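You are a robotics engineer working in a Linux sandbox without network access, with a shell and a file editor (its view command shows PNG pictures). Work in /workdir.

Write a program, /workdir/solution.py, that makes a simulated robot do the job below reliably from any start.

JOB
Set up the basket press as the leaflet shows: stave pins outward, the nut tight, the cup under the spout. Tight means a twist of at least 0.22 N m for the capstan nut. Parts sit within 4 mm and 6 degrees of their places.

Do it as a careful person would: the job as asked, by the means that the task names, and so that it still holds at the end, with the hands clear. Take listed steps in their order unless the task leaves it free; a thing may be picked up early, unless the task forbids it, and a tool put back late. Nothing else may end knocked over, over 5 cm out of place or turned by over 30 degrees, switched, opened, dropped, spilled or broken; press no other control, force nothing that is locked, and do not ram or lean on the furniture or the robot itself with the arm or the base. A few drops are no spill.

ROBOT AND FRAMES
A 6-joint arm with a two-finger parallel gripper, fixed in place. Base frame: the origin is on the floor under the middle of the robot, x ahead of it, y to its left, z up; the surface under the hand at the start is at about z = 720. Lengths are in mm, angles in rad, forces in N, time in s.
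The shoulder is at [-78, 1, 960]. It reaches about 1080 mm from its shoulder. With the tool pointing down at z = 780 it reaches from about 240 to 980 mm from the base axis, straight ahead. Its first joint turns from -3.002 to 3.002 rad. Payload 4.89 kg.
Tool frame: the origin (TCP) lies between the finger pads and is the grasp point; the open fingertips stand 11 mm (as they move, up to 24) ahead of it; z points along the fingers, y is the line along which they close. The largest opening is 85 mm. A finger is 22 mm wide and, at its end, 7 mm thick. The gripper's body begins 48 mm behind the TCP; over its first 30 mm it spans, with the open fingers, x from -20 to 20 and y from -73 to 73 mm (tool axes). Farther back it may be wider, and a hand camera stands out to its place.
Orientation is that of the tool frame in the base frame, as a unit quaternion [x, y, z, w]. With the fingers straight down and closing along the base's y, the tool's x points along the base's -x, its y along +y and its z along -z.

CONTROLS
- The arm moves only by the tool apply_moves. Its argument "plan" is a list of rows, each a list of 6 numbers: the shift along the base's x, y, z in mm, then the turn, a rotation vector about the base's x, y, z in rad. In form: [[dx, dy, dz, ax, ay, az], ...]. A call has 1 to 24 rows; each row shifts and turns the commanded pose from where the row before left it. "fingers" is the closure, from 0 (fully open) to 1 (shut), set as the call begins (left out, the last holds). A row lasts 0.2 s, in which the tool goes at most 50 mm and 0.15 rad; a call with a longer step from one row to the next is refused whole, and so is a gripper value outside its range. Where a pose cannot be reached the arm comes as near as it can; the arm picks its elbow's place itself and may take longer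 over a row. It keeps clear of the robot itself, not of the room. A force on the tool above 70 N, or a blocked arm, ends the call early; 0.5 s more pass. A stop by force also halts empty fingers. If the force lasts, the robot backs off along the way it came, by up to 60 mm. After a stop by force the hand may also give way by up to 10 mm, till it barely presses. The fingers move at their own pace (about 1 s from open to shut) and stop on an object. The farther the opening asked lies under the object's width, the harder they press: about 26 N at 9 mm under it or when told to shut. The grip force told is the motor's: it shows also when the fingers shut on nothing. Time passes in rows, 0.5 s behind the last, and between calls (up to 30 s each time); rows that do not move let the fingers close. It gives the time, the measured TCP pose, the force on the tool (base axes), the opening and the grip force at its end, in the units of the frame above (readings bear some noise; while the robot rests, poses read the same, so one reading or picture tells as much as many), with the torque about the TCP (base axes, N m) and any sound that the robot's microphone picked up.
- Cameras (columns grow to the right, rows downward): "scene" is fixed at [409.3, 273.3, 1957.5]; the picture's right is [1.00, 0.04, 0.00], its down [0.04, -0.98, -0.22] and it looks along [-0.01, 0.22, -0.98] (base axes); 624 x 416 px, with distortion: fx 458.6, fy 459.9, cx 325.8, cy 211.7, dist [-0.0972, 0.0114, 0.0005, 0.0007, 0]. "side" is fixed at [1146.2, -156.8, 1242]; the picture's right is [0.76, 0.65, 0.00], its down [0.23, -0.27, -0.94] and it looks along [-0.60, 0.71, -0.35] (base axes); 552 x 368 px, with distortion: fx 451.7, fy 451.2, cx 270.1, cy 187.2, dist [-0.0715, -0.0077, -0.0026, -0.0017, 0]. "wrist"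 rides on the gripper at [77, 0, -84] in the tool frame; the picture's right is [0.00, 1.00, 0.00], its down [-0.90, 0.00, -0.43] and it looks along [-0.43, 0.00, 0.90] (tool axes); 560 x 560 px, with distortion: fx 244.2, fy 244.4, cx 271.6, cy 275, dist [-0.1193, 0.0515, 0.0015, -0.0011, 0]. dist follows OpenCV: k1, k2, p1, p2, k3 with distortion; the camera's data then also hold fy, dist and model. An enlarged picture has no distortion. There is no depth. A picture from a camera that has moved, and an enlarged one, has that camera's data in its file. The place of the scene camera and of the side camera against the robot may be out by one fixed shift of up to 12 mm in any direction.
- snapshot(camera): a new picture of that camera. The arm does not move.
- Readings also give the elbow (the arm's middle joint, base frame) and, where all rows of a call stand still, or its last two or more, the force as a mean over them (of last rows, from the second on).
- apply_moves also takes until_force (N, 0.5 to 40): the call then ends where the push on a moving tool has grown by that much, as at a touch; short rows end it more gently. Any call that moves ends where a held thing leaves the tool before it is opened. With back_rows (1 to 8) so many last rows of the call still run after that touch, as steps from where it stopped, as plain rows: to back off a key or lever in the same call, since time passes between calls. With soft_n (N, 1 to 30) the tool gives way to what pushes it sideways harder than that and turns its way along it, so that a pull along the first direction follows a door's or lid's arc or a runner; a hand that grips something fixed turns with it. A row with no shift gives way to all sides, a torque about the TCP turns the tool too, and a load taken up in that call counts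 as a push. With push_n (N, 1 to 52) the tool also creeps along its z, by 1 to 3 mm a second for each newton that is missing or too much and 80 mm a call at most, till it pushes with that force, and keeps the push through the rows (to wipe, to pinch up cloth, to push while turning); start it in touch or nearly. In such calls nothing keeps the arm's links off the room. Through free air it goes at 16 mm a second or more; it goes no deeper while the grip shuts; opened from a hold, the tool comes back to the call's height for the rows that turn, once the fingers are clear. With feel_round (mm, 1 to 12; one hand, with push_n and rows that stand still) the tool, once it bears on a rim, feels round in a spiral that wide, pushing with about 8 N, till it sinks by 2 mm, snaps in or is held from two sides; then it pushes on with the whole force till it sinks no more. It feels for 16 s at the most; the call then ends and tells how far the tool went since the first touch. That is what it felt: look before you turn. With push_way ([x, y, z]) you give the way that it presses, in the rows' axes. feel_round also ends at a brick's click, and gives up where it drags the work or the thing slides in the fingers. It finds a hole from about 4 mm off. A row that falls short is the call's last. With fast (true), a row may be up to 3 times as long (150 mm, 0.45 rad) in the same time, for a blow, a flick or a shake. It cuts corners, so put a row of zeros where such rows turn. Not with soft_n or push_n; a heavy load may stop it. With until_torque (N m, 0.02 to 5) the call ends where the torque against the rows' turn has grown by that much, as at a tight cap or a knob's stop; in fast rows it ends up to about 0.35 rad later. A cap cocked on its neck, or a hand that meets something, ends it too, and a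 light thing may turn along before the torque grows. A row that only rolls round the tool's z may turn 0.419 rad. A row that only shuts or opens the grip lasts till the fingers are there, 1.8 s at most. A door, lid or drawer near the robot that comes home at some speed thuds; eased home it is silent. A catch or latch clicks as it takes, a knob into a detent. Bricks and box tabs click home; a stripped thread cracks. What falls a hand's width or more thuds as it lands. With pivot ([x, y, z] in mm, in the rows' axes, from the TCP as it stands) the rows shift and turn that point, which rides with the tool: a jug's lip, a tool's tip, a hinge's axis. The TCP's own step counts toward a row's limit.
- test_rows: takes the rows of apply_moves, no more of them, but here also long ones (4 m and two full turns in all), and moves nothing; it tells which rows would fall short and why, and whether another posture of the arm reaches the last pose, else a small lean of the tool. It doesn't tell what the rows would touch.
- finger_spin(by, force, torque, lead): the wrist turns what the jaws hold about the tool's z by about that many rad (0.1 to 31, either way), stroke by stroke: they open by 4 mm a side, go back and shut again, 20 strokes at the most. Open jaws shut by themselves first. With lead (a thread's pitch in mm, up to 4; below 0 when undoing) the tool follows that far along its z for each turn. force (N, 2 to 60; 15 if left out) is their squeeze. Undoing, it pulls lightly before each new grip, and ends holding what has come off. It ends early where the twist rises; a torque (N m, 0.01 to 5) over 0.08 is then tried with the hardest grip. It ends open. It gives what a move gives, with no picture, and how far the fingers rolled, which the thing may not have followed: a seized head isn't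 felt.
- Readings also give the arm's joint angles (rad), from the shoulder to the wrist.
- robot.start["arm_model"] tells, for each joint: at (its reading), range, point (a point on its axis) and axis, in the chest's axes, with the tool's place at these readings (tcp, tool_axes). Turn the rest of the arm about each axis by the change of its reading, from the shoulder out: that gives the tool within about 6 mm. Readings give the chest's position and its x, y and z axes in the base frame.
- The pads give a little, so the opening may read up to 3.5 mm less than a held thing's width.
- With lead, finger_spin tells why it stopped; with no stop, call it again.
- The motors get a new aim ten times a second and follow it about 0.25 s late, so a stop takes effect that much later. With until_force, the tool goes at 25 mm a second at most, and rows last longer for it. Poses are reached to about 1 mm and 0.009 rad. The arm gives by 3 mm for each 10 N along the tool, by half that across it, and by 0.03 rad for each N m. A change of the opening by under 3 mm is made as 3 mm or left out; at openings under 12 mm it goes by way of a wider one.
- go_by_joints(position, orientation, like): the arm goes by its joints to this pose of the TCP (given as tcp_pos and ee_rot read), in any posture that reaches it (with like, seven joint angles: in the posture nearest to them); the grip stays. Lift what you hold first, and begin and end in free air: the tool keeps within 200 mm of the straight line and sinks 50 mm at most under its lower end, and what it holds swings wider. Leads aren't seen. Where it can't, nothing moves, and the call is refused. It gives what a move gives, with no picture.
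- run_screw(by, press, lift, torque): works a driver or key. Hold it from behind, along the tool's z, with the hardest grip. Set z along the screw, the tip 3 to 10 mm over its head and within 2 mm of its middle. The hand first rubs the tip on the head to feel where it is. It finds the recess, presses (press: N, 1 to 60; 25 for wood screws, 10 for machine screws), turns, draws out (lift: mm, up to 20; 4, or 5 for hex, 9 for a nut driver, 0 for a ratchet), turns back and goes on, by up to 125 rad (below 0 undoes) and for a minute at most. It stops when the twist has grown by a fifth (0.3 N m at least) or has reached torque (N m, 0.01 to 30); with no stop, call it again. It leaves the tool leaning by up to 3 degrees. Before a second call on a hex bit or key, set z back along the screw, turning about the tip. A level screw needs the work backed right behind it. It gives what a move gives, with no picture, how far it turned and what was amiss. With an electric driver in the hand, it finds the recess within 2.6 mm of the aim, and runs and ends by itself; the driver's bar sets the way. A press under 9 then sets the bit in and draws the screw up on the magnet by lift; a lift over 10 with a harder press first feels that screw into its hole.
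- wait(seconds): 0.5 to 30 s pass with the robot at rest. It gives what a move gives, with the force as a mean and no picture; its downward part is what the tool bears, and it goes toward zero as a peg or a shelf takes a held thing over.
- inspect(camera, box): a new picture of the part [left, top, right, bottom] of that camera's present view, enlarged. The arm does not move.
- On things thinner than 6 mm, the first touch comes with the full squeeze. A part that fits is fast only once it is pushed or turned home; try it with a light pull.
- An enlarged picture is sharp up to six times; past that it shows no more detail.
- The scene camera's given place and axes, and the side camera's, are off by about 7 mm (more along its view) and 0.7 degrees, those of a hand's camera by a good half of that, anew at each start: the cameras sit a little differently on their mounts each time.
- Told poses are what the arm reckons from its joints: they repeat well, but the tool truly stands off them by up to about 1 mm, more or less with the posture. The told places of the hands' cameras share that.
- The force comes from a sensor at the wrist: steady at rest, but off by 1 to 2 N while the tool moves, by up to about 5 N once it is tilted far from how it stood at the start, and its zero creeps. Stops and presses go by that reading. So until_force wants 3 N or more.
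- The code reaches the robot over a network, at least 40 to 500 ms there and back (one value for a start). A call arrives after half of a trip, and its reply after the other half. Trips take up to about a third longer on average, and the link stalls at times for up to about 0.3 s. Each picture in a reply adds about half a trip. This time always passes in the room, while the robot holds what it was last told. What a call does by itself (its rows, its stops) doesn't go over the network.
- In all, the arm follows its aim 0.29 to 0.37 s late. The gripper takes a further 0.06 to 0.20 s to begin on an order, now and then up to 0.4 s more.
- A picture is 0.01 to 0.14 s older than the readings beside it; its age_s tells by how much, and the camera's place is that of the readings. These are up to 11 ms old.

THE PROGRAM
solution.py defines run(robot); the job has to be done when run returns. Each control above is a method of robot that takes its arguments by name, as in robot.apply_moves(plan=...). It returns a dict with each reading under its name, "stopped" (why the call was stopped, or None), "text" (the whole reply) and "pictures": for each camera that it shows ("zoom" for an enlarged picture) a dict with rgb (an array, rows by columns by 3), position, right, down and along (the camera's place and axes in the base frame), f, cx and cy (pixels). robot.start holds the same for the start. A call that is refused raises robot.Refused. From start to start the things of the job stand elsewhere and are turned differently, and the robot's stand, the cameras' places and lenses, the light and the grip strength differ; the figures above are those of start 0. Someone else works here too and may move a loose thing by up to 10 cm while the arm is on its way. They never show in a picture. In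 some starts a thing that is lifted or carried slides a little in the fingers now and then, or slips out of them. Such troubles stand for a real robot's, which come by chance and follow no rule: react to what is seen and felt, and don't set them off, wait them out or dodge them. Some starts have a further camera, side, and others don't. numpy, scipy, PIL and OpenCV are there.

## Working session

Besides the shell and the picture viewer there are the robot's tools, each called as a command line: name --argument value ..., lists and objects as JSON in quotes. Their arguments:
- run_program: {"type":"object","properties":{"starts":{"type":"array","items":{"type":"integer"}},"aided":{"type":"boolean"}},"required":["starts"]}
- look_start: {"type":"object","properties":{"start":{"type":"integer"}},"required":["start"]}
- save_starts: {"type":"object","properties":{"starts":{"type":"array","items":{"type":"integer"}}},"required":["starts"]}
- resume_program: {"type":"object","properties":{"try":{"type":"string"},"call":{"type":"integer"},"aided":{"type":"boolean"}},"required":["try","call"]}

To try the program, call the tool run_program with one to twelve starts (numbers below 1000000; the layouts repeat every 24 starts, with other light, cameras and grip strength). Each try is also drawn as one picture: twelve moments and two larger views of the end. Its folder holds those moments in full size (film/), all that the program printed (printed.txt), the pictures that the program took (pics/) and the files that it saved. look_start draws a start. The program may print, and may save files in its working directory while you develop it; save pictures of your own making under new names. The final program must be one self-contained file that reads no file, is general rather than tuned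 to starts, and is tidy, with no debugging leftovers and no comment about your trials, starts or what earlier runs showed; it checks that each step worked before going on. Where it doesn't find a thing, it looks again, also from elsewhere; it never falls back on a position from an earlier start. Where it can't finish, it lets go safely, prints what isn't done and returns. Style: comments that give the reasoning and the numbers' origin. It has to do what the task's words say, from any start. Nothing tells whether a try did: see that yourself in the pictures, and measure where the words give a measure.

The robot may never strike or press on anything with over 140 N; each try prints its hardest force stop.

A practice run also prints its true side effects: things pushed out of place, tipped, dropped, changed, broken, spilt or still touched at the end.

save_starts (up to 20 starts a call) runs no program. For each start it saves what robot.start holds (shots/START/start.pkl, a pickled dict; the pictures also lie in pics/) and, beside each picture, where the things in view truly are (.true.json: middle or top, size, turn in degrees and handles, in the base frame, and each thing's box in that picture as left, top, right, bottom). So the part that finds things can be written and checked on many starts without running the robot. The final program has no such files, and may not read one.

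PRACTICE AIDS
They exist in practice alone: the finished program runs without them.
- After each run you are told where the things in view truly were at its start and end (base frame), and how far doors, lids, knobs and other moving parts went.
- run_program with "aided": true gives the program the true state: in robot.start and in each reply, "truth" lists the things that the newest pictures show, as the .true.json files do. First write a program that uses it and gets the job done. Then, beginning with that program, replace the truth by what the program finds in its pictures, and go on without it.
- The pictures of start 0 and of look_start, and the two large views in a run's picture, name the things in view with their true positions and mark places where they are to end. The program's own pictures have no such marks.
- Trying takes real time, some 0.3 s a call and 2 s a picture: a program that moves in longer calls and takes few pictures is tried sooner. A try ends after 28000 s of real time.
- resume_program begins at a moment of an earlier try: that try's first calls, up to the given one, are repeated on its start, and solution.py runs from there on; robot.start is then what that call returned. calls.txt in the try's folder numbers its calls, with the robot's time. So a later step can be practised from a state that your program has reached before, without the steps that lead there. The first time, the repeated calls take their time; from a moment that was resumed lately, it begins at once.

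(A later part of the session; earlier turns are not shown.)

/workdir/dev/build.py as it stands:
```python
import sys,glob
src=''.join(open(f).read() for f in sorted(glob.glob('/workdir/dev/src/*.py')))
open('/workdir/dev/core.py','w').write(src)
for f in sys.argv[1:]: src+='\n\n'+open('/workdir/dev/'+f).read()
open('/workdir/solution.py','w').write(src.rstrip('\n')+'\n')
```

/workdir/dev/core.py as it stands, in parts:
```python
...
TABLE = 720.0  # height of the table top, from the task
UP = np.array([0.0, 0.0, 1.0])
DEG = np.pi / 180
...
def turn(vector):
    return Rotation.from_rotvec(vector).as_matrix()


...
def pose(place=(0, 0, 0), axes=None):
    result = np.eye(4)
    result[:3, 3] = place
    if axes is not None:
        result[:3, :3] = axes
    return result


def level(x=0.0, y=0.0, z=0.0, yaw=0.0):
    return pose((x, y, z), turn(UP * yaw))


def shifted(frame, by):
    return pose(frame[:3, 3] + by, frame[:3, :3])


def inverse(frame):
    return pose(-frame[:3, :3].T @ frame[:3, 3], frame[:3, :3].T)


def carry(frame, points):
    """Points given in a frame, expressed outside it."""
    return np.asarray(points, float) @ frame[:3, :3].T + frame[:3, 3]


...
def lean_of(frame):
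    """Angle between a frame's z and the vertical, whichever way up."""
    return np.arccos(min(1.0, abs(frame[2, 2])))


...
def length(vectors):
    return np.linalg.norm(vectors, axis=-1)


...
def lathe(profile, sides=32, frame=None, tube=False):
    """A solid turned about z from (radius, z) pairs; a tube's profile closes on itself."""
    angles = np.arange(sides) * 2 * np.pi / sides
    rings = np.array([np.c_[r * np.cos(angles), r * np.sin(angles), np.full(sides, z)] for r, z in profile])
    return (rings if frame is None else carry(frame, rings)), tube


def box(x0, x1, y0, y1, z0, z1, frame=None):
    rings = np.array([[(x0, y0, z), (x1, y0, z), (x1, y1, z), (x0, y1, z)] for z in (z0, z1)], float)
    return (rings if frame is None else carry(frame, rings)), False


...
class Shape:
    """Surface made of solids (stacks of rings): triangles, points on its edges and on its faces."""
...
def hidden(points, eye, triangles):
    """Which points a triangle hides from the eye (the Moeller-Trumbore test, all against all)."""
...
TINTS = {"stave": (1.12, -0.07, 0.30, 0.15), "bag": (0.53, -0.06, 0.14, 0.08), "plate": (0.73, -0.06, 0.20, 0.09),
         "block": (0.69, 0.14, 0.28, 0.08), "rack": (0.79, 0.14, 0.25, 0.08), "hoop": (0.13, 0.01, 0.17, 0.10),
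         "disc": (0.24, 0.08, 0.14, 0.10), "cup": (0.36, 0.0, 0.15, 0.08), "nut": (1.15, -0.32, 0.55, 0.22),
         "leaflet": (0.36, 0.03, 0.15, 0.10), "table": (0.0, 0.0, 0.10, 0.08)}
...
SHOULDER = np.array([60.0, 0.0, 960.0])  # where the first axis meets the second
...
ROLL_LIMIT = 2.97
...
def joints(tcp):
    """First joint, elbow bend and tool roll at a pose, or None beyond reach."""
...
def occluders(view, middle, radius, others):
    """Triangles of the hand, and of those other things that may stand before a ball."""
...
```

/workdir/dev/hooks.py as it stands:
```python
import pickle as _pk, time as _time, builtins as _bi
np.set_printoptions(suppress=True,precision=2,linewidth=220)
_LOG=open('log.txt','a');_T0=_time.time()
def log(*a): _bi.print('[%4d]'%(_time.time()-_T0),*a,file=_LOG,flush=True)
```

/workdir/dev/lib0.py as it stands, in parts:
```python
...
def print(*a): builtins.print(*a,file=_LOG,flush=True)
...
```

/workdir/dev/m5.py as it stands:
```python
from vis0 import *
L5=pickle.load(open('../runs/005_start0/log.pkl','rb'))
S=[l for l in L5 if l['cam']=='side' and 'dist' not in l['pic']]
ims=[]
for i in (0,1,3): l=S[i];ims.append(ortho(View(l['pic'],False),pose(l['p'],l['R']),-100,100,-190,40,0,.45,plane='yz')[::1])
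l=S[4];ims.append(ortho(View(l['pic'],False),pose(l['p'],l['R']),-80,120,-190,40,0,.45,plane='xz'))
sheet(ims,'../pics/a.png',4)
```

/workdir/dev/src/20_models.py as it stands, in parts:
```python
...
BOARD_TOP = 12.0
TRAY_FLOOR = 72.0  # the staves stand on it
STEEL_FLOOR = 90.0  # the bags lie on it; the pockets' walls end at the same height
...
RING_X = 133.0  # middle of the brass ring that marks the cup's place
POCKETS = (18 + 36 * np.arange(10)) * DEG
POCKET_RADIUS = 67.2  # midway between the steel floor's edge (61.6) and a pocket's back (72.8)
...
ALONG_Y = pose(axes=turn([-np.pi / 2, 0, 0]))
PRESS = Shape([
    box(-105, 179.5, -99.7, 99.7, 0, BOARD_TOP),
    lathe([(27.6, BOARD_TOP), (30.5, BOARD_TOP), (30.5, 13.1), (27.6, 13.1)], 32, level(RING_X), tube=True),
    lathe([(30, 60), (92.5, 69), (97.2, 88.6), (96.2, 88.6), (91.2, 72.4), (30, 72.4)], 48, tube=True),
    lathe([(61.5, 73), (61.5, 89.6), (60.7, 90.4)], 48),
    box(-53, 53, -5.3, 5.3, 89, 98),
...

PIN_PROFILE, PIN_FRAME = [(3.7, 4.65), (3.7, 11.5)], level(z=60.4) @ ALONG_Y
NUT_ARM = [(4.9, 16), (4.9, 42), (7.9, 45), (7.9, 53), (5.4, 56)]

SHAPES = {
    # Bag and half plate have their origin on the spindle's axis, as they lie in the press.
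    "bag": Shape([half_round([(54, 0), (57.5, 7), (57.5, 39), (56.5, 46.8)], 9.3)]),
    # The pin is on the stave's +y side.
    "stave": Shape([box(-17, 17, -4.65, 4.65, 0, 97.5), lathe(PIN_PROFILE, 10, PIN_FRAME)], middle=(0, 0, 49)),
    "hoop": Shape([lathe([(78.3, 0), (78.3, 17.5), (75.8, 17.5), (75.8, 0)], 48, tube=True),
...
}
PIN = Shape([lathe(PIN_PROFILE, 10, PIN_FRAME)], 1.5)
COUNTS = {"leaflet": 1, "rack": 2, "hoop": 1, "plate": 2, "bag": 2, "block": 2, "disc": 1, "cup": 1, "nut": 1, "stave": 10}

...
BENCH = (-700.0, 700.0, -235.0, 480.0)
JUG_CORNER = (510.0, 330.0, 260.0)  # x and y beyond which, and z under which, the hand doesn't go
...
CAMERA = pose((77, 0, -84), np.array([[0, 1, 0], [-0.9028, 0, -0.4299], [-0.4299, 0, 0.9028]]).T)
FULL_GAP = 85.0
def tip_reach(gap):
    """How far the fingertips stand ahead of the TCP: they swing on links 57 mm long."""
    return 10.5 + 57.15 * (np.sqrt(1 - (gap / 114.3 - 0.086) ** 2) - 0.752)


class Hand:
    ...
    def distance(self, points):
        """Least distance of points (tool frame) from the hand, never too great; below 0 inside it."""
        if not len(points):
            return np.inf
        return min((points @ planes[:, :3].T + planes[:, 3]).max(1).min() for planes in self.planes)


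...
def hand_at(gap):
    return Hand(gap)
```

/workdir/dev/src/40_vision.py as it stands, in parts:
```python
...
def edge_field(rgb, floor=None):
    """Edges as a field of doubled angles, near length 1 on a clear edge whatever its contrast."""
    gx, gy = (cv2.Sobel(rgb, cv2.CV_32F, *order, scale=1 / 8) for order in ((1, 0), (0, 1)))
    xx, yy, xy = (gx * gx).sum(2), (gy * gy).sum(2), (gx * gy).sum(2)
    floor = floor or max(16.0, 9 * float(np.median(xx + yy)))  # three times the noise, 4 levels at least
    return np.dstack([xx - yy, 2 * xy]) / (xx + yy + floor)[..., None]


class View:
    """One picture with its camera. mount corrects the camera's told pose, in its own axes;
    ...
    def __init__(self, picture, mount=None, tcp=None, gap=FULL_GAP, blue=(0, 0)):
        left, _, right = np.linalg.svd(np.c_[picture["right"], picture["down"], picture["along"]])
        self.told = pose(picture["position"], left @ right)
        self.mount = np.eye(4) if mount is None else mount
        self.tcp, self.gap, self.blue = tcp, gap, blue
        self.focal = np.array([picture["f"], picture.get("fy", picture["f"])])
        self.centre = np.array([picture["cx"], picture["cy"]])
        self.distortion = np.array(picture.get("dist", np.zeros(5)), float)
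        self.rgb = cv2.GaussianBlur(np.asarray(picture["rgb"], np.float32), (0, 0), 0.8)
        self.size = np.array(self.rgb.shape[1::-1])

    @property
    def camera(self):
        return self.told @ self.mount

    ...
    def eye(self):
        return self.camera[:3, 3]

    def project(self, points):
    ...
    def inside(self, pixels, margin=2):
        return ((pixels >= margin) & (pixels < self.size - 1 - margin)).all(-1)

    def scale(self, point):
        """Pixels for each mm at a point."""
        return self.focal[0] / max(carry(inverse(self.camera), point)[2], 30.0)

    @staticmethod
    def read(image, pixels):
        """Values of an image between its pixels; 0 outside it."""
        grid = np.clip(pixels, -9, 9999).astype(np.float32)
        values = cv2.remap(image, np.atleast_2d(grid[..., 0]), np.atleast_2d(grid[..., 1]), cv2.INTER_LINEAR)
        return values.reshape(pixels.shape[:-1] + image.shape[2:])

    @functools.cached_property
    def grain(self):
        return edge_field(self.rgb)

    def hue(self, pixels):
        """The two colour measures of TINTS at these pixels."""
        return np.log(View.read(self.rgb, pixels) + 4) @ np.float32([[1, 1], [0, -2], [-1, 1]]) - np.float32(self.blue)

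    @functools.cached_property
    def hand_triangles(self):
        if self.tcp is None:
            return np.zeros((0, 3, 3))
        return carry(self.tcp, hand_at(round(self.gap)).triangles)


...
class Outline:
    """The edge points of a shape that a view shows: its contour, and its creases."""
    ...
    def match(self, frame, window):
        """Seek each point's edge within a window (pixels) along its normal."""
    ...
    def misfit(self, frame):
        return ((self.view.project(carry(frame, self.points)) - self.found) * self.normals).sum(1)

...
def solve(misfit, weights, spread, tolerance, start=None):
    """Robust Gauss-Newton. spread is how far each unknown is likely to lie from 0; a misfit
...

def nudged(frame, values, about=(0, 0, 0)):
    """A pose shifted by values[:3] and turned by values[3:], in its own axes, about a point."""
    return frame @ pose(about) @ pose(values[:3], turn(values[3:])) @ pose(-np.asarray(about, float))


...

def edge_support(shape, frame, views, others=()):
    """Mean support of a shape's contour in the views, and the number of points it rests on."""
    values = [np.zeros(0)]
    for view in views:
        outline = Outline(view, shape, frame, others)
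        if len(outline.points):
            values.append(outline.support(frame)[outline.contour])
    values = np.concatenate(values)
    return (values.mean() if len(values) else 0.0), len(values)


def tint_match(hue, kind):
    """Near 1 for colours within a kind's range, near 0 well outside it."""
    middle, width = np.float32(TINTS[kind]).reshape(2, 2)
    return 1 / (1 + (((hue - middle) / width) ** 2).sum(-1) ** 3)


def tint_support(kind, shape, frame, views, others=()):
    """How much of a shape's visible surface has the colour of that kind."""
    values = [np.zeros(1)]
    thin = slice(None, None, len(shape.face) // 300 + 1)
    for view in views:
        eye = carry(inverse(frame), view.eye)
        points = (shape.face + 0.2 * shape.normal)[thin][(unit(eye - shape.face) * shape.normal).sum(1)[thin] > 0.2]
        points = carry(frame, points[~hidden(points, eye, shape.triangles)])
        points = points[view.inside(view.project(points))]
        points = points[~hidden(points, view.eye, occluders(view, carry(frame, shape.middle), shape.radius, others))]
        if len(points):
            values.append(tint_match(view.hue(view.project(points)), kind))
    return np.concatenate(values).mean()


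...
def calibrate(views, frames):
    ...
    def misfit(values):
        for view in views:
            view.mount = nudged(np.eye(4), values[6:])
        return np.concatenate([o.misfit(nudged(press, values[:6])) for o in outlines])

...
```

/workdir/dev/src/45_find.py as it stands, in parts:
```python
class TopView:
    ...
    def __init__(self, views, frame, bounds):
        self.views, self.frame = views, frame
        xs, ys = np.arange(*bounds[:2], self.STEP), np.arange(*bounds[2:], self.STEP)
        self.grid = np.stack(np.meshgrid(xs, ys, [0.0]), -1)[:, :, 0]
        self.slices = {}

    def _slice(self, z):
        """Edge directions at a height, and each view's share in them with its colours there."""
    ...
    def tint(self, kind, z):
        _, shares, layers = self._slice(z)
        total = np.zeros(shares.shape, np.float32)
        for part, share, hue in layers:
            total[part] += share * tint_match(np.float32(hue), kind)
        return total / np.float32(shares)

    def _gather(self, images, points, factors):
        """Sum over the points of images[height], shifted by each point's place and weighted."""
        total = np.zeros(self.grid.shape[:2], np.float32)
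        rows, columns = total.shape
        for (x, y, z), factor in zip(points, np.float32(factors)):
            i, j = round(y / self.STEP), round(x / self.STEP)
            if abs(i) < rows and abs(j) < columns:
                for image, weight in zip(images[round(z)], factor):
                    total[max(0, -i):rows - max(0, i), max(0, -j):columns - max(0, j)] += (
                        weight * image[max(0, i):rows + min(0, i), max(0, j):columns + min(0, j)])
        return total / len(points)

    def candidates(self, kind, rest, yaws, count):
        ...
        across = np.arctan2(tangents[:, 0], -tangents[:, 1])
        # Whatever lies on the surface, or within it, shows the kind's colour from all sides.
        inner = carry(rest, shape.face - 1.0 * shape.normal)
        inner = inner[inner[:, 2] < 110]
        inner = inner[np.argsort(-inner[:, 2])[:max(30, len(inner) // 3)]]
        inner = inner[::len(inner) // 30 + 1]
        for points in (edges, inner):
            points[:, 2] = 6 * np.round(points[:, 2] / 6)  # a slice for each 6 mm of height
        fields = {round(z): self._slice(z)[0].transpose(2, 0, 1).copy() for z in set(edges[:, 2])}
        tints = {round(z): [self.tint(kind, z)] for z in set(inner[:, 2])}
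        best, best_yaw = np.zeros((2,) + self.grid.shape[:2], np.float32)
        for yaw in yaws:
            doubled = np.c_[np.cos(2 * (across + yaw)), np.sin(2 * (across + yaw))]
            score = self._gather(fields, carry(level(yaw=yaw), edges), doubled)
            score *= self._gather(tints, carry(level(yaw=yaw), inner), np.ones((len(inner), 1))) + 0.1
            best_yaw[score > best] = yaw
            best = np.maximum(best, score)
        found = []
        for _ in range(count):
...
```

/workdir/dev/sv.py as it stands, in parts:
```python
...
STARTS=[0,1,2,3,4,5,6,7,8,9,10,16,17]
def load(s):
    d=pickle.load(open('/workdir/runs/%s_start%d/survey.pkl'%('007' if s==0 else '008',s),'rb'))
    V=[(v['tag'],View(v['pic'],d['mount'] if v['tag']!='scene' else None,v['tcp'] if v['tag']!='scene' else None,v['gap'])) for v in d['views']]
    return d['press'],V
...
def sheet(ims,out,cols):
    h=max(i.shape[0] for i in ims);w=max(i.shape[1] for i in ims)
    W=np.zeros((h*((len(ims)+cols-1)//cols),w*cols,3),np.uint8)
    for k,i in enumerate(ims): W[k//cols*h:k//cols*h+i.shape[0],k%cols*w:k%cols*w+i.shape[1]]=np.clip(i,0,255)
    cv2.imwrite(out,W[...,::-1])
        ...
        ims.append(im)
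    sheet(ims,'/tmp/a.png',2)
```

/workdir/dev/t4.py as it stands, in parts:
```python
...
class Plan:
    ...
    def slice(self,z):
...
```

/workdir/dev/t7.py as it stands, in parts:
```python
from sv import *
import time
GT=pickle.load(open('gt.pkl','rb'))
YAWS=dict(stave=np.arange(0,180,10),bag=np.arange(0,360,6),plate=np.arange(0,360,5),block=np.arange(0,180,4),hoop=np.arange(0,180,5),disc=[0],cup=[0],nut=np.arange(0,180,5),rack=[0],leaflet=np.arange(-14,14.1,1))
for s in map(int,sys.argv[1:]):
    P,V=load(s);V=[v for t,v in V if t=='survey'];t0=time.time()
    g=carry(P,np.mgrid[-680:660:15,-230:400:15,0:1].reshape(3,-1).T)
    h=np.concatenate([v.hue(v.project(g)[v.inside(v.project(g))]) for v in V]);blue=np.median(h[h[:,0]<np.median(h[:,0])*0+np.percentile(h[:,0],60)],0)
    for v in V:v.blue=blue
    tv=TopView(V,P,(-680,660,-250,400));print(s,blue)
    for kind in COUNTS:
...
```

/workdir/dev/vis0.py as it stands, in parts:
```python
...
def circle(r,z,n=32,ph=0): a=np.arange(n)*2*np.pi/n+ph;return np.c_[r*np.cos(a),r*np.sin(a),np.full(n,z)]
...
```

```bash
cd /workdir/dev && echo "import resource;print('MB',resource.getrusage(resource.RUSAGE_SELF).ru_maxrss/1e3)" >> t7.py && python3 t7.py 0 2 7 17
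```

```text
0 [-0.23 -0.11]
   leaflet 0.39 0.36 0.33 0.33 t2.8 [ 96.84 221.83   0.  ]
   rack 0.59 0.56 0.43 0.39 0.38 t3.2 [-280.  -20.    0.]
   hoop 0.63 0.40x 0.31x 0.23x t4.3 
   plate 0.69 0.66 0.37x 0.35x 0.33x t6.9 
   bag 0.67 0.63 0.31x 0.29x 0.28x t9.4 
   block 0.69 0.68 0.33x 0.30x 0.29x t10.6 
   disc 0.67 0.12x 0.11x 0.10x t11.1 
   cup 0.47 0.10x 0.10x 0.10x t11.2 
   nut 0.48 0.07x 0.06x 0.05x t12.2 
   stave 0.40 0.33 0.32 0.32 0.30 0.30 0.29 0.28 0.25 0.24 0.10x 0.10x 0.09x t13.3 
2 [-0.13 -0.05]
   leaflet 0.35 0.34 0.32 0.30 t2.9 [  7.16 253.83   0.  ]
   rack 0.59 0.52 0.42 0.41 0.37 t3.3 [-280.   84.    0.]
   hoop 0.50 0.31x 0.23x 0.22x t4.7 
   plate 0.69 0.68 0.33x 0.33x 0.30x t7.6 
   bag 0.70 0.64 0.32x 0.29x 0.27x t10.2 
   block 0.68 0.60 0.35x 0.28x 0.25x t11.5 
   disc 0.60 0.10x 0.09x 0.09x t12.1 
   cup 0.47 0.10x 0.10x 0.10x t12.3 
   nut 0.43 0.06x 0.06x 0.04x t13.3 
   stave 0.32 0.32 0.29 0.28 0.28 0.27 0.27 0.27 0.25 0.17 0.13x 0.10x 0.08x t14.5 
7 [-0.22  0.  ]
   leaflet 0.43 0.41 0.39 0.38 t2.9 [110.03 233.72   0.  ]
   rack 0.60 0.59 0.44 0.44 0.41 t3.3 [-280.  -20.    0.]
   hoop 0.63 0.37x 0.32x 0.30x t4.3 
   plate 0.71 0.65 0.35x 0.33x 0.32x t6.9 
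   bag 0.75 0.68 0.31x 0.31x 0.29x t9.3 
   block 0.67 0.63 0.30x 0.29x 0.26x t10.5 
   disc 0.46 0.13x 0.11x 0.09x t11.0 
   cup 0.51 0.10x 0.09x 0.09x t11.1 
   nut 0.45 0.07x 0.06x 0.06x t12.0 
   stave 0.33 0.32 0.32 0.31 0.30 0.28 0.27 0.22 0.21 0.12x 0.11x 0.11x 0.11x t13.0 
17 [-0.21 -0.11]
   leaflet 0.47 0.44 0.44 0.37 t2.8 [ 96.72 210.3   -0.  ]
   rack 0.59 0.54 0.44 0.42 0.41 t3.2 [-280.  -22.   -0.]
   hoop 0.45 0.28x 0.26x 0.19x t4.4 
   plate 0.56 0.56 0.32x 0.32x 0.27x t7.0 
   bag 0.67 0.65 0.32x 0.32x 0.31x t9.2 
   block 0.71 0.63 0.39x 0.36x 0.28x t10.3 
   disc 0.63 0.16x 0.09x 0.08x t10.7 
   cup 0.54 0.12x 0.10x 0.10x t10.9 
   nut 0.38 0.07x 0.05x 0.05x t11.7 
   stave 0.32 0.31 0.30 0.30 0.29 0.28 0.27 0.26 0.19 0.19 0.10x 0.09x 0.09x t12.8 
MB 454.324
```

```bash
cd /workdir/dev && python3 - <<'EOF'
p='/workdir/dev/src/45_find.py';s=open(p).read()
old=s[s.index('        self.slices = {}'):s.index('    def _gather')]
new='''        self.weights = [self._weight(view) for view in views]
        self.slices = {}

    @staticmethod
    def _weight(view):
        """Steep rays count most, as they pass the fewest other things; the hand's pixels count nothing."""
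        pixels = np.stack(np.meshgrid(*map(np.arange, view.size)), -1)
        rays = np.dstack([(pixels - view.centre) / view.focal, np.ones(pixels.shape[:2])]) @ view.camera[:3, :3].T
        slant = length(rays[..., :2]) / np.maximum(-rays[..., 2], 1e-3)
        weight = np.float32(np.exp(-(slant / 0.8) ** 2) * view.inside(pixels, 4))
        for triangle in view.hand_triangles[((view.hand_triangles - view.eye) @ view.camera[:3, 2] > 10).all(1)]:
            cv2.fillConvexPoly(weight, np.int32(view.project(triangle)), 0)
        return weight

    def _warp(self, view, image, z):
        """An image of a view (enlarged, so without distortion) as it falls on the grid at a height."""
        cells = inverse(view.camera) @ self.frame @ pose(self.grid[0, 0] + UP * z, np.eye(3) * self.STEP)
        lens = np.array([[view.focal[0], 0, view.centre[0]], [0, view.focal[1], view.centre[1]], [0, 0, 1]])
        return cv2.warpPerspective(image, lens @ cells[:3, [0, 1, 3]], self.grid.shape[1::-1],
                                   flags=cv2.INTER_LINEAR | cv2.WARP_INVERSE_MAP)

    def edges(self, z):
        if z not in self.slices:
            total, shares = np.zeros((2,) + self.grid.shape[:2], np.float32), 0.1
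            for view, weight in zip(self.views, self.weights):
                share = self._warp(view, weight, z)
                if share.any():
                    x, y, w, h = cv2.boundingRect(np.uint8(share > 0))
                    part = np.s_[y:y + h, x:x + w]
                    field = edge_field(self._warp(view, view.rgb, z)[part], 40.0)
                    total[:, part[0], part[1]] += field.transpose(2, 0, 1) * share[part]
                    shares = shares + share
            self.slices[z] = [cv2.GaussianBlur(half / shares, (0, 0), 0.7) for half in total]
        return self.slices[z]

    def tints(self, kind, heights):
        """For each height, how well the views agree on the kind's colour in each cell."""
        sums = np.zeros((len(heights),) + self.grid.shape[:2] + (2,), np.float32)
        for view, weight in zip(self.views, self.weights):
            image = np.dstack([weight * tint_match(view.hue, kind), weight])
            sums += [self._warp(view, image, z) for z in heights]
        return {z: [total[..., 0] / (total[..., 1] + 0.1)] for z, total in zip(heights, sums)}

'''
s=s.replace(old,new)
s=s.replace('''        fields = {round(z): self._slice(z)[0].transpose(2, 0, 1).copy() for z in set(edges[:, 2])}
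        tints = {round(z): [self.tint(kind, z)] for z in set(inner[:, 2])}
''','''        fields = {z: self.edges(z) for z in set(edges[:, 2])}
        tints = self.tints(kind, list(set(inner[:, 2])))
''')
open(p,'w').write(s)
p='/workdir/dev/src/40_vision.py';s=open(p).read()
old=s[s.index('    def hue('):s.index('    @functools.cached_property\n    def hand_tri')]
s=s.replace(old,'''    @functools.cached_property
    def hue(self):
        """The two colour measures of TINTS for each pixel."""
        return np.log(self.rgb + 4) @ np.float32([[1, 1], [0, -2], [-1, 1]]) - np.float32(self.blue)

''')
s=s.replace("tint_match(view.hue(view.project(points)), kind)","tint_match(View.read(view.hue, view.project(points)), kind)")
s=s.replace('''    middle, width = np.float32(TINTS[kind]).reshape(2, 2)
    return 1 / (1 + (((hue - middle) / width) ** 2).sum(-1) ** 3)''','''    first, second, first_width, second_width = TINTS[kind]
    off = ((hue[..., 0] - first) / first_width) ** 2 + ((hue[..., 1] - second) / second_width) ** 2
    return 1 / (1 + off * off * off)''')
open(p,'w').write(s)
p='/workdir/dev/t7.py';s=open(p).read()
s=s.replace("v.hue(v.project(g)[v.inside(v.project(g))])","View.read(v.hue,v.project(g)[v.inside(v.project(g))])").replace("for v in V:v.blue=blue","for v in V:v.blue=blue;del v.hue")
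open(p,'w').write(s)
EOF
python3 build.py hooks.py e4.py;python3 t7.py 0 1 2 3 4 5 6 7 8 9 10 16 17 | grep "stave\|MB\|^[0-9]"
```

```text
0 [-0.23 -0.11]
   stave 0.43 0.38 0.36 0.35 0.35 0.33 0.33 0.31 0.31 0.27 0.11x 0.11x 0.09x t10.8 
1 [-0.21 -0.14]
   stave 0.34 0.32 0.31 0.29 0.29 0.28 0.27 0.25 0.24 0.22x 0.14x 0.11x 0.10x t11.0 
2 [-0.13 -0.05]
   stave 0.37 0.34 0.33 0.32 0.31 0.31 0.30 0.29 0.27 0.22 0.15x 0.09x 0.08x t11.8 
3 [-0.14 -0.11]
   stave 0.37 0.34 0.33 0.32 0.32 0.31 0.30 0.29 0.25 0.23 0.17x 0.13x 0.11x t11.7 
4 [-0.13 -0.1 ]
   stave 0.35 0.33 0.32 0.30 0.28 0.27 0.27 0.27 0.21 0.21 0.14x 0.10x 0.10x t11.7 
5 [-0.19 -0.04]
   stave 0.34 0.33 0.33 0.32 0.32 0.30 0.27 0.27 0.25 0.22 0.10x 0.08x 0.07x t11.1 
6 [-0.25 -0.11]
   stave 0.38 0.36 0.34 0.31 0.30 0.29 0.29 0.27 0.25 0.19x 0.18 0.18x 0.17x t10.8 
7 [-0.22  0.  ]
   stave 0.37 0.35 0.35 0.33 0.33 0.32 0.32 0.30 0.26x 0.24 0.23x 0.15 0.14x t9.5 
8 [-0.22 -0.1 ]
   stave 0.41 0.38 0.37 0.35 0.33 0.31 0.31 0.31 0.22 0.15x 0.12x 0.08x 0.08x t9.6 
9 [-0.14 -0.06]
   stave 0.39 0.35 0.34 0.31 0.30 0.29 0.29 0.27 0.26 0.24 0.12x 0.10x 0.10x t10.0 
10 [-0.12 -0.14]
   stave 0.35 0.35 0.35 0.35 0.35 0.34 0.32 0.29 0.28 0.27 0.10x 0.10x 0.08x t9.6 
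16 [-0.23 -0.1 ]
   stave 0.36 0.35 0.34 0.32 0.31 0.29 0.29 0.27 0.27 0.24 0.17x 0.13x 0.11x t10.5 
17 [-0.21 -0.11]
   stave 0.35 0.35 0.33 0.32 0.32 0.31 0.30 0.29 0.24 0.22 0.11x 0.11x 0.09x t10.3 
MB 314.4
```

```bash
cd /workdir/dev && python3 - <<'EOF'
p='/workdir/dev/src/40_vision.py';s=open(p).read()
s=s.replace('''        self.rgb = cv2.GaussianBlur(np.asarray(picture["rgb"], np.float32), (0, 0), 0.8)
        self.size = np.array(self.rgb.shape[1::-1])
''','''        self.raw = np.asarray(picture["rgb"])
        self.size = np.array(self.raw.shape[1::-1])

    @functools.cached_property
    def rgb(self):
        return cv2.GaussianBlur(np.float32(self.raw), (0, 0), 0.8)
''')
old=s[s.index('def nudged('):s.index('def edge_support(')]
new='''def nudged(frame, values, basis):
    """A pose shifted by values[:3] and turned by values[3:], along and about the axes of basis."""
    return basis @ pose(values[:3], turn(values[3:])) @ inverse(basis) @ frame


STANDING = (20, 20, 1e-4, 1e-6, 1e-6, 0.3)  # a thing that rests at a known height: x, y and yaw are free


def refine(shape, frame, views, others=(), spread=STANDING, reach=2.5, basis=None):
    """Pull a pose, good to about reach (mm), onto the pictures' edges."""
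    basis = pose(carry(frame, shape.middle)) if basis is None else basis
    values, now = np.zeros(6), frame
    for share in (1.0, 0.7, 0.45, 0.3, 0.0):
        if share in (1.0, 0.45):
            outlines = [o for o in (Outline(view, shape, now, others) for view in views) if len(o.points) > 5]
        if not outlines:
            break
        windows = [max(2.0, round(share * reach * o.view.scale(carry(now, shape.middle)))) for o in outlines]
        for outline, window in zip(outlines, windows):
            outline.match(now, window)
        values = solve(lambda v: np.concatenate([o.misfit(nudged(frame, v, basis)) for o in outlines]),
                       np.concatenate([o.weights for o in outlines]), spread, max(windows) / 4, values)
        now = nudged(frame, values, basis)
    return now


def sweep(shape, frame, views, span, step, turns=(0.0,), others=(), basis=None):
    """Try shifts within +-span and the given turns, in the x-y plane of basis (else a level one).
    Returns the pose whose edges fit best."""
    middle = carry(frame, shape.middle)
    basis = pose(middle) if basis is None else basis
    steps = np.arange(-span, span + 1e-6, step)
    shifts = np.array([(x, y, 0) for x in steps for y in steps]) @ basis[:3, :3].T
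    fields = [cv2.GaussianBlur(view.grain, (0, 0), max(0.6, 0.45 * step * view.scale(middle))) for view in views]
    best, best_score = frame, -np.inf
    for angle in turns:
        turned = nudged(frame, (0, 0, 0, 0, 0, angle), basis)
        scores, count = np.zeros(len(shifts)), 1
        for view, field in zip(views, fields):
            outline = Outline(view, shape, turned, others)
            if len(outline.points) > 5:
                thin = slice(None, None, len(outline.points) // 250 + 1)
                normals = outline.pixels(turned)[1][thin]
                doubled = np.c_[normals[:, 0] ** 2 - normals[:, 1] ** 2, 2 * normals[:, 0] * normals[:, 1]]
                pixels = view.project(carry(turned, outline.points[thin]) + shifts[:, None])
                scores += (View.read(field, pixels) * doubled).sum((1, 2))
                count += len(normals)
        if scores.max() / count > best_score:
            best, best_score = shifted(turned, shifts[scores.argmax()]), scores.max() / count
    return best


'''
s=s.replace(old,new)
s=s.replace("view.mount = nudged(np.eye(4), values[6:])","view.mount = pose(values[6:9], turn(values[9:]))")
s=s.replace("nudged(press, values[:6])","nudged(press, values[:6], press)")
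open(p,'w').write(s)
EOF
cat >> src/45_find.py <<'EOF'
def likeness(kind, frame, views, others=()):
    """From 0 to 1: a thing truly there scores 0.5 or more, by its edges and its colour."""
    edges, count = edge_support(SHAPES[kind], frame, views, others)
    if count < 12:
        return 0.0
    return edges * min(1.0, 0.3 + tint_support(kind, SHAPES[kind], frame, views, others))


def pin_outward(frame, views, others=()):
    """A stave's pose, turned about if its brass pin shows better on the other face."""
    def evidence(candidate):
        screen = [*others, (SHAPES["stave"], candidate @ level(y=-1.0))]
        edges, count = edge_support(PIN, candidate, views, screen[:-1] + [(STAVE_BODY, candidate)])
        return (edges - 0.25) * count  # wood grain alone gives under 0.2
    return max((frame, frame @ level(yaw=np.pi)), key=evidence)


class Eyes:
    """The wrist camera."""

    def __init__(self, arm):
        self.arm = arm
        self.lens = arm.robot.start["pictures"]["wrist"]
        self.mount, self.blue = np.eye(4), (0, 0)

    def look(self, points, margin=10.0):
        """An enlarged picture that holds the points, with a margin (mm) round them."""
        camera = self.arm.tcp @ CAMERA
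        right, down, along, position = camera[:3].T
        whole = View(dict(self.lens, position=position, right=right, down=down, along=along), self.mount)
        points = np.atleast_2d(points)
        pixels = np.clip(whole.project(points), 0, whole.size)
        low, high = pixels.min(0), pixels.max(0)
        # Six times is the greatest enlargement that adds detail.
        half = (high - low).max() / 2 + margin * whole.scale(points.mean(0))
        half = np.clip(half, whole.size.min() / 12, whole.size.min() / 2 - 1)
        middle = np.clip((low + high) / 2, half, whole.size - 1 - half)
        corners = [int(v) for v in (*(middle - half), *(middle + half))]
        picture = self.arm.robot.inspect(camera="wrist", box=corners)["pictures"]["zoom"]
        return View(picture, self.mount, self.arm.tcp, self.arm.gap, self.blue)

    def look_at(self, shape, frame, margin=10.0):
        return self.look(carry(frame, shape.hull), margin)


EOF
cat > src/50_plan.py <<'EOF'
# ---------------------------------------------------------------------------------- planning

class Thing:
    def __init__(self, kind, frame):
        self.kind, self.shape, self.frame = kind, SHAPES[kind], frame
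        self.slot = None  # its place in the press, once it is there

    @property
    def middle(self):
        return carry(self.frame, self.shape.middle)


class Bench:
    """What is known of the press and of the things round it."""

    def __init__(self, press):
        self.press, self.things = press, []

    def solids(self, *left_out):
        return [(PRESS, self.press)] + [(t.shape, t.frame) for t in self.things if t not in left_out]

    def loose(self, kind=None):
        return [t for t in self.things if t.slot is None and t.kind in ([kind] if kind else ORDER)]

    def room(self, tcp, gap, solids):
        """Clearance of the hand from the table, the walls and the solids; 12 mm counts as plenty."""
        hand = hand_at(round(gap))
        x, y, z = carry(inverse(self.press) @ tcp, hand.corners).T
        jug = np.max([JUG_CORNER[0] - x, JUG_CORNER[1] - y, z - JUG_CORNER[2]], 0).min()
        # The table's height is sure, so less is needed there; the walls' places are not.
        least = min(12.0, 3 * z.min(), x.min() - BENCH[0] - 20, BENCH[3] - y.max() - 20, jug)
        to_tool, near = inverse(tcp), []
        for shape, frame in solids:
            if length(carry(to_tool @ frame, shape.middle) - (0, 0, -60)) < shape.radius + 240:
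                points = shape.cloud[shape.cloud @ frame[2, :3] + frame[2, 3] > TABLE + z.min() - 12]
                points = carry(to_tool @ frame, points)
                near.append(points[((points > hand.corners.min(0) - 12) & (points < hand.corners.max(0) + 12)).all(1)])
        return min(least, hand.distance(np.concatenate(near))) if near else least


ORDER = ("bag", "stave", "hoop", "plate", "block", "disc", "nut", "cup")
X, Y, Z = np.eye(3)
ROUND = [turn(UP * a)[:, 0] for a in np.arange(0, 180, 15) * DEG]

# Where the pads may meet a part, 10 mm up from their ends: the point between them, the line they
# close along, the width there, a cost, and whether the part can go into the press held so.
HOLDS = {
    "bag": [((x, 33.3, 32), Y, 48, abs(x) / 10, True) for x in (0, -12, 12, -16, 16, -20, 20)],
    "stave": [((0, 0, 82), Y, 9.4, 0, True), *[((0, 0, z), X, 34, 1, False) for z in (82, 49)]],
    "hoop": [*[((x, 0, 12), Y, 12.4, 0, True) for x in (-91, 91)],
             *[(side * 77 * way + 12 * Z, way, 2.5, 2, False) for way in ROUND[2:-1] for side in (-1, 1)]],
    "plate": [*[((x, 28.15, 24), Y, 15.5, abs(x) / 10, True) for x in (0, -8, 8, -14, 14, -20, 20)],
              ((0, 33.3, 12), Y, 50, 2, False), ((0, 28, 14), Z, 28, 2, False)],
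    "block": [*[((x, 0, 18), Y, 25.8, abs(x) / 10, True) for x in (0, -10, 10, -16, 16, -22, 22, -28, 28)],
              ((0, 0, 15), Z, 30.2, 1, False)],
    "disc": [((0, 0, 19), way, 31, 0, True) for way in ROUND],
    "nut": [((0, 0, 21), Y, 32, 0, True)],
    "cup": [((0, 0, 30), way, 54.5, 0, True) for way in ROUND],
}


class Grip:
    """One way to hold a part: the TCP in the part's frame, with the pads closed on it."""

    def __init__(self, local, width, cost, fits):
        self.local, self.width, self.cost, self.fits = local, width, cost, fits
        self.wide = min(FULL_GAP, width + 16)  # opening on the way to the part
        self.slack = width + 6  # opening that lets it go


@functools.lru_cache(maxsize=None)
def grips(kind):
    found = []
    for point, line_, width, cost, fits in HOLDS[kind]:
        start = -Z if abs(line_[2]) < 0.5 else X
        for side, angle, shallow in itertools.product((-1, 1), np.arange(-180, 180, 7.5) * DEG, (0, 3, 6)):
            along = turn(line_ * angle) @ start
            axes = np.c_[np.cross(side * line_, along), side * line_, along]
            local = pose(point - along * (tip_reach(width) - 10 + shallow), axes)
            found.append(Grip(local, width, cost + shallow / 3, fits))
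    return found


def slots(kind):
    """The places of a kind in the press frame, as the leaflet shows them. Each is a list of the
    poses that look the same."""
    halves, any_way = (0, np.pi), np.arange(0, 360, 15) * DEG
    return {
        "bag": [[level(0, 0, STEEL_FLOOR, a)] for a in halves],
        "stave": [[level(yaw=a - np.pi / 2) @ level(0, POCKET_RADIUS, TRAY_FLOOR)] for a in POCKETS],
        "hoop": [[level(0, 0, 136.1, a) for a in halves]],  # on the pins
        "plate": [[level(0, 0, 140, a)] for a in halves],
        "block": [[level(x, 0, 168, a + np.pi / 2) for a in halves] for x in (-21, 21)],
        "disc": [[level(0, 0, 198, a) for a in any_way]],
        "nut": [[level(0, 0, 218, a) for a in any_way]],
        "cup": [[level(RING_X, 0, BOARD_TOP, a) for a in any_way]],
    }[kind]


LIFT = 110.0  # a part rises straight by this much, which clears the standing staves


def strain(tcp):
    """How awkward a grip pose is for the arm and the camera; infinite if it is out of reach."""
    if tcp[2, 2] > -np.cos(53 * DEG):
        return np.inf
    cost = (lean_of(tcp) / (25 * DEG)) ** 2 + 3 * max(0.0, tcp[2, 0])  # from overhead, the camera sees little
    for rise in (0, LIFT):
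        angles = joints(shifted(tcp, rise * UP))
        if angles is None or abs(angles[2]) > ROLL_LIMIT - 0.12:
            return np.inf
        cost += 5 * max(0.0, 0.5 - angles[1]) + 5 * max(0.0, angles[1] - 2.6)
    return cost


def crowding(room):
    return np.inf if room < 1.5 else (12 / min(room, 12) - 1) * 0.8


def cheapest(options, extra):
    """The option (cost, ...) with the least cost + extra(...); extra is slow and never below 0."""
    best, least = None, np.inf
    for cost, *option in sorted(options, key=lambda o: o[0]):
        if cost >= least:
            break
        cost += extra(*option)
        if cost < least:
            best, least = option, cost
    return best


def plan_transfer(bench, things, goals, fitting=True):
    """The best (thing, grip, goal) that takes one of the things to one of the goals, or None."""
    kind = things[0].kind
    choice = [g for g in grips(kind) if g.fits or not fitting]
    options = []
    for grip in choice:
        picks = [(strain(t.frame @ grip.local), t) for t in things if t.frame[2, :3] @ grip.local[:3, 2] < -0.6]
        picks = [p for p in picks if p[0] < np.inf]
        if picks:
            for index, goal in enumerate(goals):
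                cost = grip.cost + strain(goal @ grip.local)
                if cost < np.inf:
                    options += [(cost + more, thing, grip, index) for more, thing in picks]

    @functools.lru_cache(maxsize=None)
    def at_pick(thing, grip):
        return crowding(bench.room(thing.frame @ grip.local, grip.wide, bench.solids(thing)))

    @functools.lru_cache(maxsize=None)
    def at_goal(grip, index):
        return crowding(bench.room(goals[index] @ grip.local, grip.slack, bench.solids(*things)))

    def extra(thing, grip, index):
        return at_goal(grip, index) + at_pick(thing, grip) if at_goal(grip, index) < np.inf else np.inf

    best = cheapest(options, extra)
    return best and (best[0], best[1], goals[best[2]])


EOF
python3 - <<'EOF'
p='/workdir/dev/src/20_models.py';s=open(p).read()
s=s.replace('''PIN = Shape([lathe(PIN_PROFILE, 10, PIN_FRAME)], 1.5)
''','''PIN, STAVE_BODY = Shape(STAVE[1:], 1.5), Shape(STAVE[:1])
''')
s=s.replace('''PIN_PROFILE, PIN_FRAME = [(3.7, 4.65), (3.7, 11.5)], level(z=60.4) @ ALONG_Y
''','''STAVE = [box(-17, 17, -4.65, 4.65, 0, 97.5), lathe([(3.7, 4.65), (3.7, 11.5)], 10, level(z=60.4) @ ALONG_Y)]
''')
s=s.replace('''Shape([box(-17, 17, -4.65, 4.65, 0, 97.5), lathe(PIN_PROFILE, 10, PIN_FRAME)], middle=(0, 0, 49))''','Shape(STAVE, middle=(0, 0, 49))')
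open(p,'w').write(s)
p='/workdir/dev/src/45_find.py';s=open(p).read()
s=s.replace('''        screen = [*others, (SHAPES["stave"], candidate @ level(y=-1.0))]
        edges, count = edge_support(PIN, candidate, views, screen[:-1] + [(STAVE_BODY, candidate)])
''','''        edges, count = edge_support(PIN, candidate, views, [*others, (STAVE_BODY, candidate)])
''')
open(p,'w').write(s)
EOF
python3 build.py hooks.py e4.py; cat > t8.py <<'EOF'
from sv import *
import time
GT=pickle.load(open('gt.pkl','rb'))
def near(V,p,n=4): return sorted([v for v in V if v.inside(v.project(p),15)],key=lambda v:length(v.eye[:2]-p[:2]))[:n]
for s in map(int,sys.argv[1:]):
    P,V=load(s);V=[v for t,v in V if t=='survey']
    B=Bench(P);B.things=[Thing(k,T) for k,T in GT[s]]+[Thing('rack',P@level(-280,y)) for y in (-20.3,84.7)]
    bad=0
    for t in B.loose('stave'):
        bad+=pin_outward(t.frame,near(V,t.middle),B.solids(t)) is not t.frame
    print('start',s,'pin wrong',bad)
    for kind in ORDER:
        free=list(slots(kind))
        while free:
            t0=time.time();goals=[P@T for sl in free for T in sl]
            r=plan_transfer(B,B.loose(kind),goals)
            if r is None:
                t=B.loose(kind)[0];g=goals[0];print('   ',kind,'NO PLAN r=%d'%length(t.middle[:2]-SHOULDER[:2]),'%.1fs'%(time.time()-t0))
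            else:
                t,gr,g=r;T=g@gr.local
                if '0'==sys.argv[1] and s==0 or time.time()-t0>3: print('   ',kind,'tilt %.0f'%(-np.arcsin(T[2,0])/DEG),'pad',carry(gr.local,[0,0,tip_reach(gr.width)-10]),'room %.1f %.1f'%(B.room(t.frame@gr.local,gr.wide,B.solids(t)),B.room(T,gr.slack,B.solids(t))),'%.1fs'%(time.time()-t0))
            t.frame=g;t.slot=1;free=[sl for sl in free if not any(np.allclose(P@T,g) for T in sl)]
EOF
python3 t8.py 0 1 2 7 16 17
```

```text
start 0 pin wrong 2
    bag tilt 15 pad [-20.   33.3  32. ] room 12.0 3.4 0.9s
    bag tilt 15 pad [20.  33.3 32. ] room 12.0 2.1 0.8s
    stave tilt 15 pad [ 0.  0. 82.] room 12.0 3.2 0.8s
    stave tilt 15 pad [ 0.  0. 82.] room 12.0 3.2 0.8s
    stave tilt 15 pad [ 0.  0. 82.] room 12.0 3.2 0.7s
    stave tilt 15 pad [ 0.  0. 82.] room 12.0 3.1 0.7s
    stave tilt 15 pad [ 0.  0. 82.] room 12.0 2.9 0.6s
    stave tilt 15 pad [-0.78  0.   84.9 ] room 12.0 3.8 0.6s
    stave tilt 15 pad [-0.78  0.   84.9 ] room 12.0 3.7 0.5s
    stave tilt 15 pad [ 0.  0. 82.] room 12.0 2.7 0.3s
    stave tilt 23 pad [ 0.  0. 82.] room 12.0 3.4 0.2s
    stave NO PLAN r=854 0.0s
    hoop tilt 15 pad [-91.78   0.    14.9 ] room 9.2 4.6 0.3s
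    plate tilt 30 pad [14.   28.15 24.  ] room 12.0 2.9 2.6s
    plate tilt 15 pad [-20.    28.15  24.  ] room 12.0 1.6 1.2s
    block tilt 7 pad [28.  0. 18.] room 9.9 5.3 2.3s
    block NO PLAN r=665 3.5s
    disc tilt 0 pad [ 0.  0. 19.] room 12.0 9.4 4.8s
    nut tilt 0 pad [ 0.  0. 21.] room 12.0 11.7 0.4s
    cup tilt 23 pad [ 0.  0. 30.] room 12.0 11.6 8.1s
start 1 pin wrong 5
    bag NO PLAN r=725 1.7s
    bag NO PLAN r=590 1.3s
    stave NO PLAN r=972 0.0s
    block NO PLAN r=618 3.0s
    disc tilt 0 pad [ 0.  0. 19.] room 12.0 9.4 4.4s
    cup tilt 23 pad [ 0.  0. 30.] room 12.0 11.7 20.9s
start 2 pin wrong 3
    stave NO PLAN r=956 0.0s
    block NO PLAN r=567 1.3s
    disc tilt 0 pad [ 0.  0. 19.] room 12.0 9.4 4.3s
    cup tilt 22 pad [ 0.  0. 30.] room 12.0 11.7 27.2s
start 7 pin wrong 4
    stave NO PLAN r=921 0.0s
    stave NO PLAN r=1043 0.0s
    block NO PLAN r=471 2.1s
    cup tilt 23 pad [ 0.  0. 30.] room 12.0 11.7 29.5s
start 16 pin wrong 1
    stave NO PLAN r=907 0.0s
    hoop NO PLAN r=1051 0.0s
    block NO PLAN r=744 2.6s
    disc tilt 0 pad [ 0.  0. 19.] room 12.0 9.4 4.0s
    cup tilt 23 pad [ 0.  0. 30.] room 12.0 11.6 28.6s
start 17 pin wrong 6
    hoop NO PLAN r=1053 0.0s
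    block NO PLAN r=642 3.9s
    disc tilt 0 pad [ 0.  0. 19.] room 12.0 9.4 4.6s
    cup tilt 22 pad [ 0.  0. 30.] room 12.0 11.6 30.0s
```

```bash
cd /workdir/dev && python3 - <<'EOF'
p='/workdir/dev/src/50_plan.py';s=open(p).read()
old=s[s.index('def plan_transfer('):]
new='''def by_pose(function):
    """Remember a function's values by its arguments, the first of which is a pose."""
    known = {}

    def remembered(frame, *rest):
        key = (np.int32(np.round(frame * 100)).tobytes(), *rest)
        if key not in known:
            known[key] = function(frame, *rest)
        return known[key]
    return remembered


def plan_transfer(bench, things, goals, fitting=True):
    """The best (thing, grip, goal) that takes one of the things to one of the goals, or None."""
    effort = by_pose(strain)
    at_pick = by_pose(lambda tcp, gap, thing: crowding(bench.room(tcp, gap, bench.solids(thing))))
    at_goal = by_pose(lambda tcp, gap: crowding(bench.room(tcp, gap, bench.solids(*things))))
    options = []
    for grip in grips(things[0].kind):
        if grip.fits or not fitting:
            picks = [(effort(t.frame @ grip.local), t) for t in things]
            picks = [pick for pick in picks if pick[0] < np.inf]
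            for goal in goals if picks else ():
                cost = grip.cost + effort(goal @ grip.local)
                options += [(cost + more, thing, grip, goal) for more, thing in picks if cost < np.inf]

    def extra(thing, grip, goal):
        cost = at_goal(goal @ grip.local, grip.slack)
        return cost if cost == np.inf else cost + at_pick(thing.frame @ grip.local, grip.wide, thing)

    return cheapest(options, extra)


'''
s=s.replace(old,new)
open(p,'w').write(s)
EOF
python3 build.py hooks.py e4.py; cat > t9.py <<'EOF'
from sv import *
GT=pickle.load(open('gt.pkl','rb'))
def near(V,p,n=4): return sorted([v for v in V if v.inside(v.project(p),15)],key=lambda v:length(v.eye[:2]-p[:2]))[:n]
ims=[];R=[]
for s in STARTS:
    P,V=load(s);V=[v for t,v in V if t=='survey']
    g=carry(P,np.mgrid[-680:660:15,-230:400:15,0:1].reshape(3,-1).T)
    h=np.concatenate([View.read(v.hue,v.project(g)[v.inside(v.project(g))]) for v in V]);blue=np.median(h[h[:,0]<np.percentile(h[:,0],60)],0)
    for v in V:v.blue=blue;del v.hue
    B=Bench(P);B.things=[Thing(k,T) for k,T in GT[s]]
    for t in B.loose('stave'):
        vs=near(V,t.middle);row=[]
        for T in (t.frame,t.frame@level(yaw=np.pi)):
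            o=[*B.solids(t),(STAVE_BODY,T)];e,n=edge_support(PIN,T,vs,o);H=[np.zeros((0,2))]
            for v in vs:
                p=carry(T,PIN.edge[PIN.edge[:,1]>6]*(.7,1,.7)+(0,0,60.4*.3));p=p[~hidden(p,v.eye,occluders(v,t.middle,50,o))]
                if len(p):H.append(View.read(v.hue,v.project(p)))
            H=np.concatenate(H);row+=[e,n,np.mean(tint_match(H,'nut')*(H[:,1]<-.22)) if len(H) else 0,len(H)]
        R.append(row)
        if s==17 and len(ims)<24:
            for v in vs[:3]:
                c=v.project(carry(t.frame,[0,0,60]));im=cv2.resize(cv2.getRectSubPix(v.raw,(50,50),tuple(map(float,c))),None,fx=3,fy=3,interpolation=cv2.INTER_CUBIC)
                o=Outline(v,PIN,t.frame,[(STAVE_BODY,t.frame)])
                for q in (v.project(carry(t.frame,o.points))-c+25)*3: cv2.circle(im,tuple(np.int32(q).tolist()),0,(0,255,0))
                ims.append(im)
R=np.array(R);print(R[:14]);print((R[:,2]>R[:,6]).mean(),(R[:,0]>R[:,4]).mean(),np.sort(R[:,2]-R[:,6])[:12])
sheet(ims,'/tmp/a.png',9)
EOF
python3 t9.py
```

```text
[[ -0.02  37.     0.13 113.    -0.12  50.     0.   120.  ]
 [  0.24  28.     0.15  64.     0.04  40.     0.   120.  ]
 [  0.16  40.     0.26 120.    -0.02  58.     0.   180.  ]
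 [  0.03  50.     0.24 120.     0.15  24.     0.    60.  ]
 [  0.04  34.     0.13  98.    -0.1   50.     0.   120.  ]
 [  0.2   34.     0.24 100.    -0.06  58.     0.   180.  ]
 [  0.04  50.     0.27 120.    -0.07  56.     0.   170.  ]
 [  0.    30.     0.    68.     0.02  97.     0.   233.  ]
 [  0.2   50.     0.33 144.    -0.07  66.     0.   170.  ]
 [  0.01  54.     0.27 120.     0.08  52.     0.   150.  ]
 [  0.01  50.     0.29 150.    -0.07  70.     0.   180.  ]
 [  0.05 100.     0.26 240.    -0.03  32.     0.   100.  ]
 [ -0.09  63.     0.21 152.    -0.28  20.     0.    60.  ]
 [  0.2   40.     0.21 120.     0.06  67.     0.   198.  ]]
0.8923076923076924 0.7153846153846154 [-0.03 -0.02  0.    0.    0.    0.    0.    0.    0.    0.    0.    0.  ]
```

View /tmp/a.png

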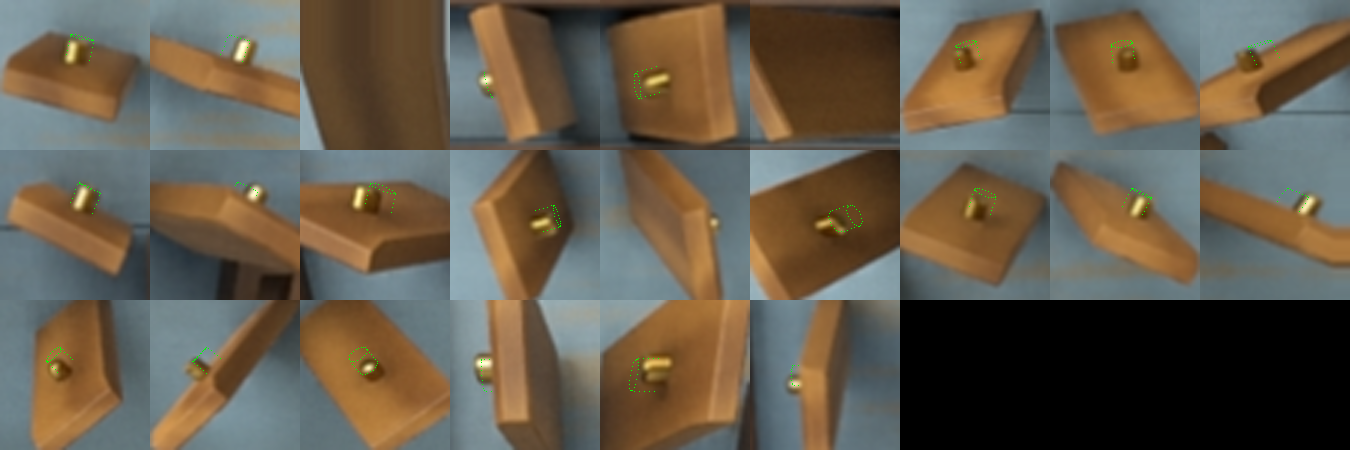

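```bash
cd /workdir/dev && cat > m7.py <<'EOF'
from sv import *
import vis0 as Z
GT=pickle.load(open('gt.pkl','rb'))
# brass likelihood along the stave's height
acc=np.zeros((40,));zs=np.arange(30,70,1.)
for s in STARTS:
    P,V=load(s);V=[v for t,v in V if t=='survey']
    for k,T in GT[s]:
        if k=='stave':
            for v in V:
                e=carry(inverse(T),v.eye)
                if e[1]>100 and v.inside(v.project(carry(T,[0,0,50])),30):
                    h=View.read(v.hue,v.project(carry(T,np.c_[0*zs,0*zs+8,zs])))[:,1];acc+=np.median(h)-h
print(zs[acc.argmax()],np.round(acc))
L=pickle.load(open('/workdir/runs/006_start0/log.pkl','rb'));print([l['name'] if isinstance(l,dict) else l[0] for l in L])
EOF
python3 m7.py; grep -n "stave" m3.py m4.py m5.py | head
```

```text
69.0 [-7. -7. -6. -6. -6. -5. -5. -5. -4. -4. -3. -3. -3. -3. -3. -2. -2. -1. -1. -1. -0.  0.  1.  2.  3.  5.  7.  9. 12. 16. 21. 26. 31. 35. 39. 41. 43. 45. 48. 52.]
['nut', 'nut', 'nut', 'nut', 'disc', 'disc', 'disc', 'disc', 'bag', 'bag', 'bag', 'bag', 'stave', 'stave', 'stave', 'stave', 'block', 'block', 'block', 'block', 'plate', 'plate', 'plate', 'plate', 'cup', 'cup', 'cup', 'cup', 'hoop', 'hoop', 'hoop', 'hoop', 'press', 'press', 'press', 'press', 'press']
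m4.py:27:do('stave',lambda p:[box(-p['w'],p['w'],-p['t'],p['t'],0,p['h']),lathe([(p['rp'],p['t']),(p['rp'],p['lp'])],n=12,T=pose((0,0,p['zp']),rot([-np.pi/2,0,0])))],dict(x=358.6,y=451.3,yaw=np.radians(23),w=17,t=4.5,h=98,rp=3.5,lp=12.5,zp=55),(0,3))
```

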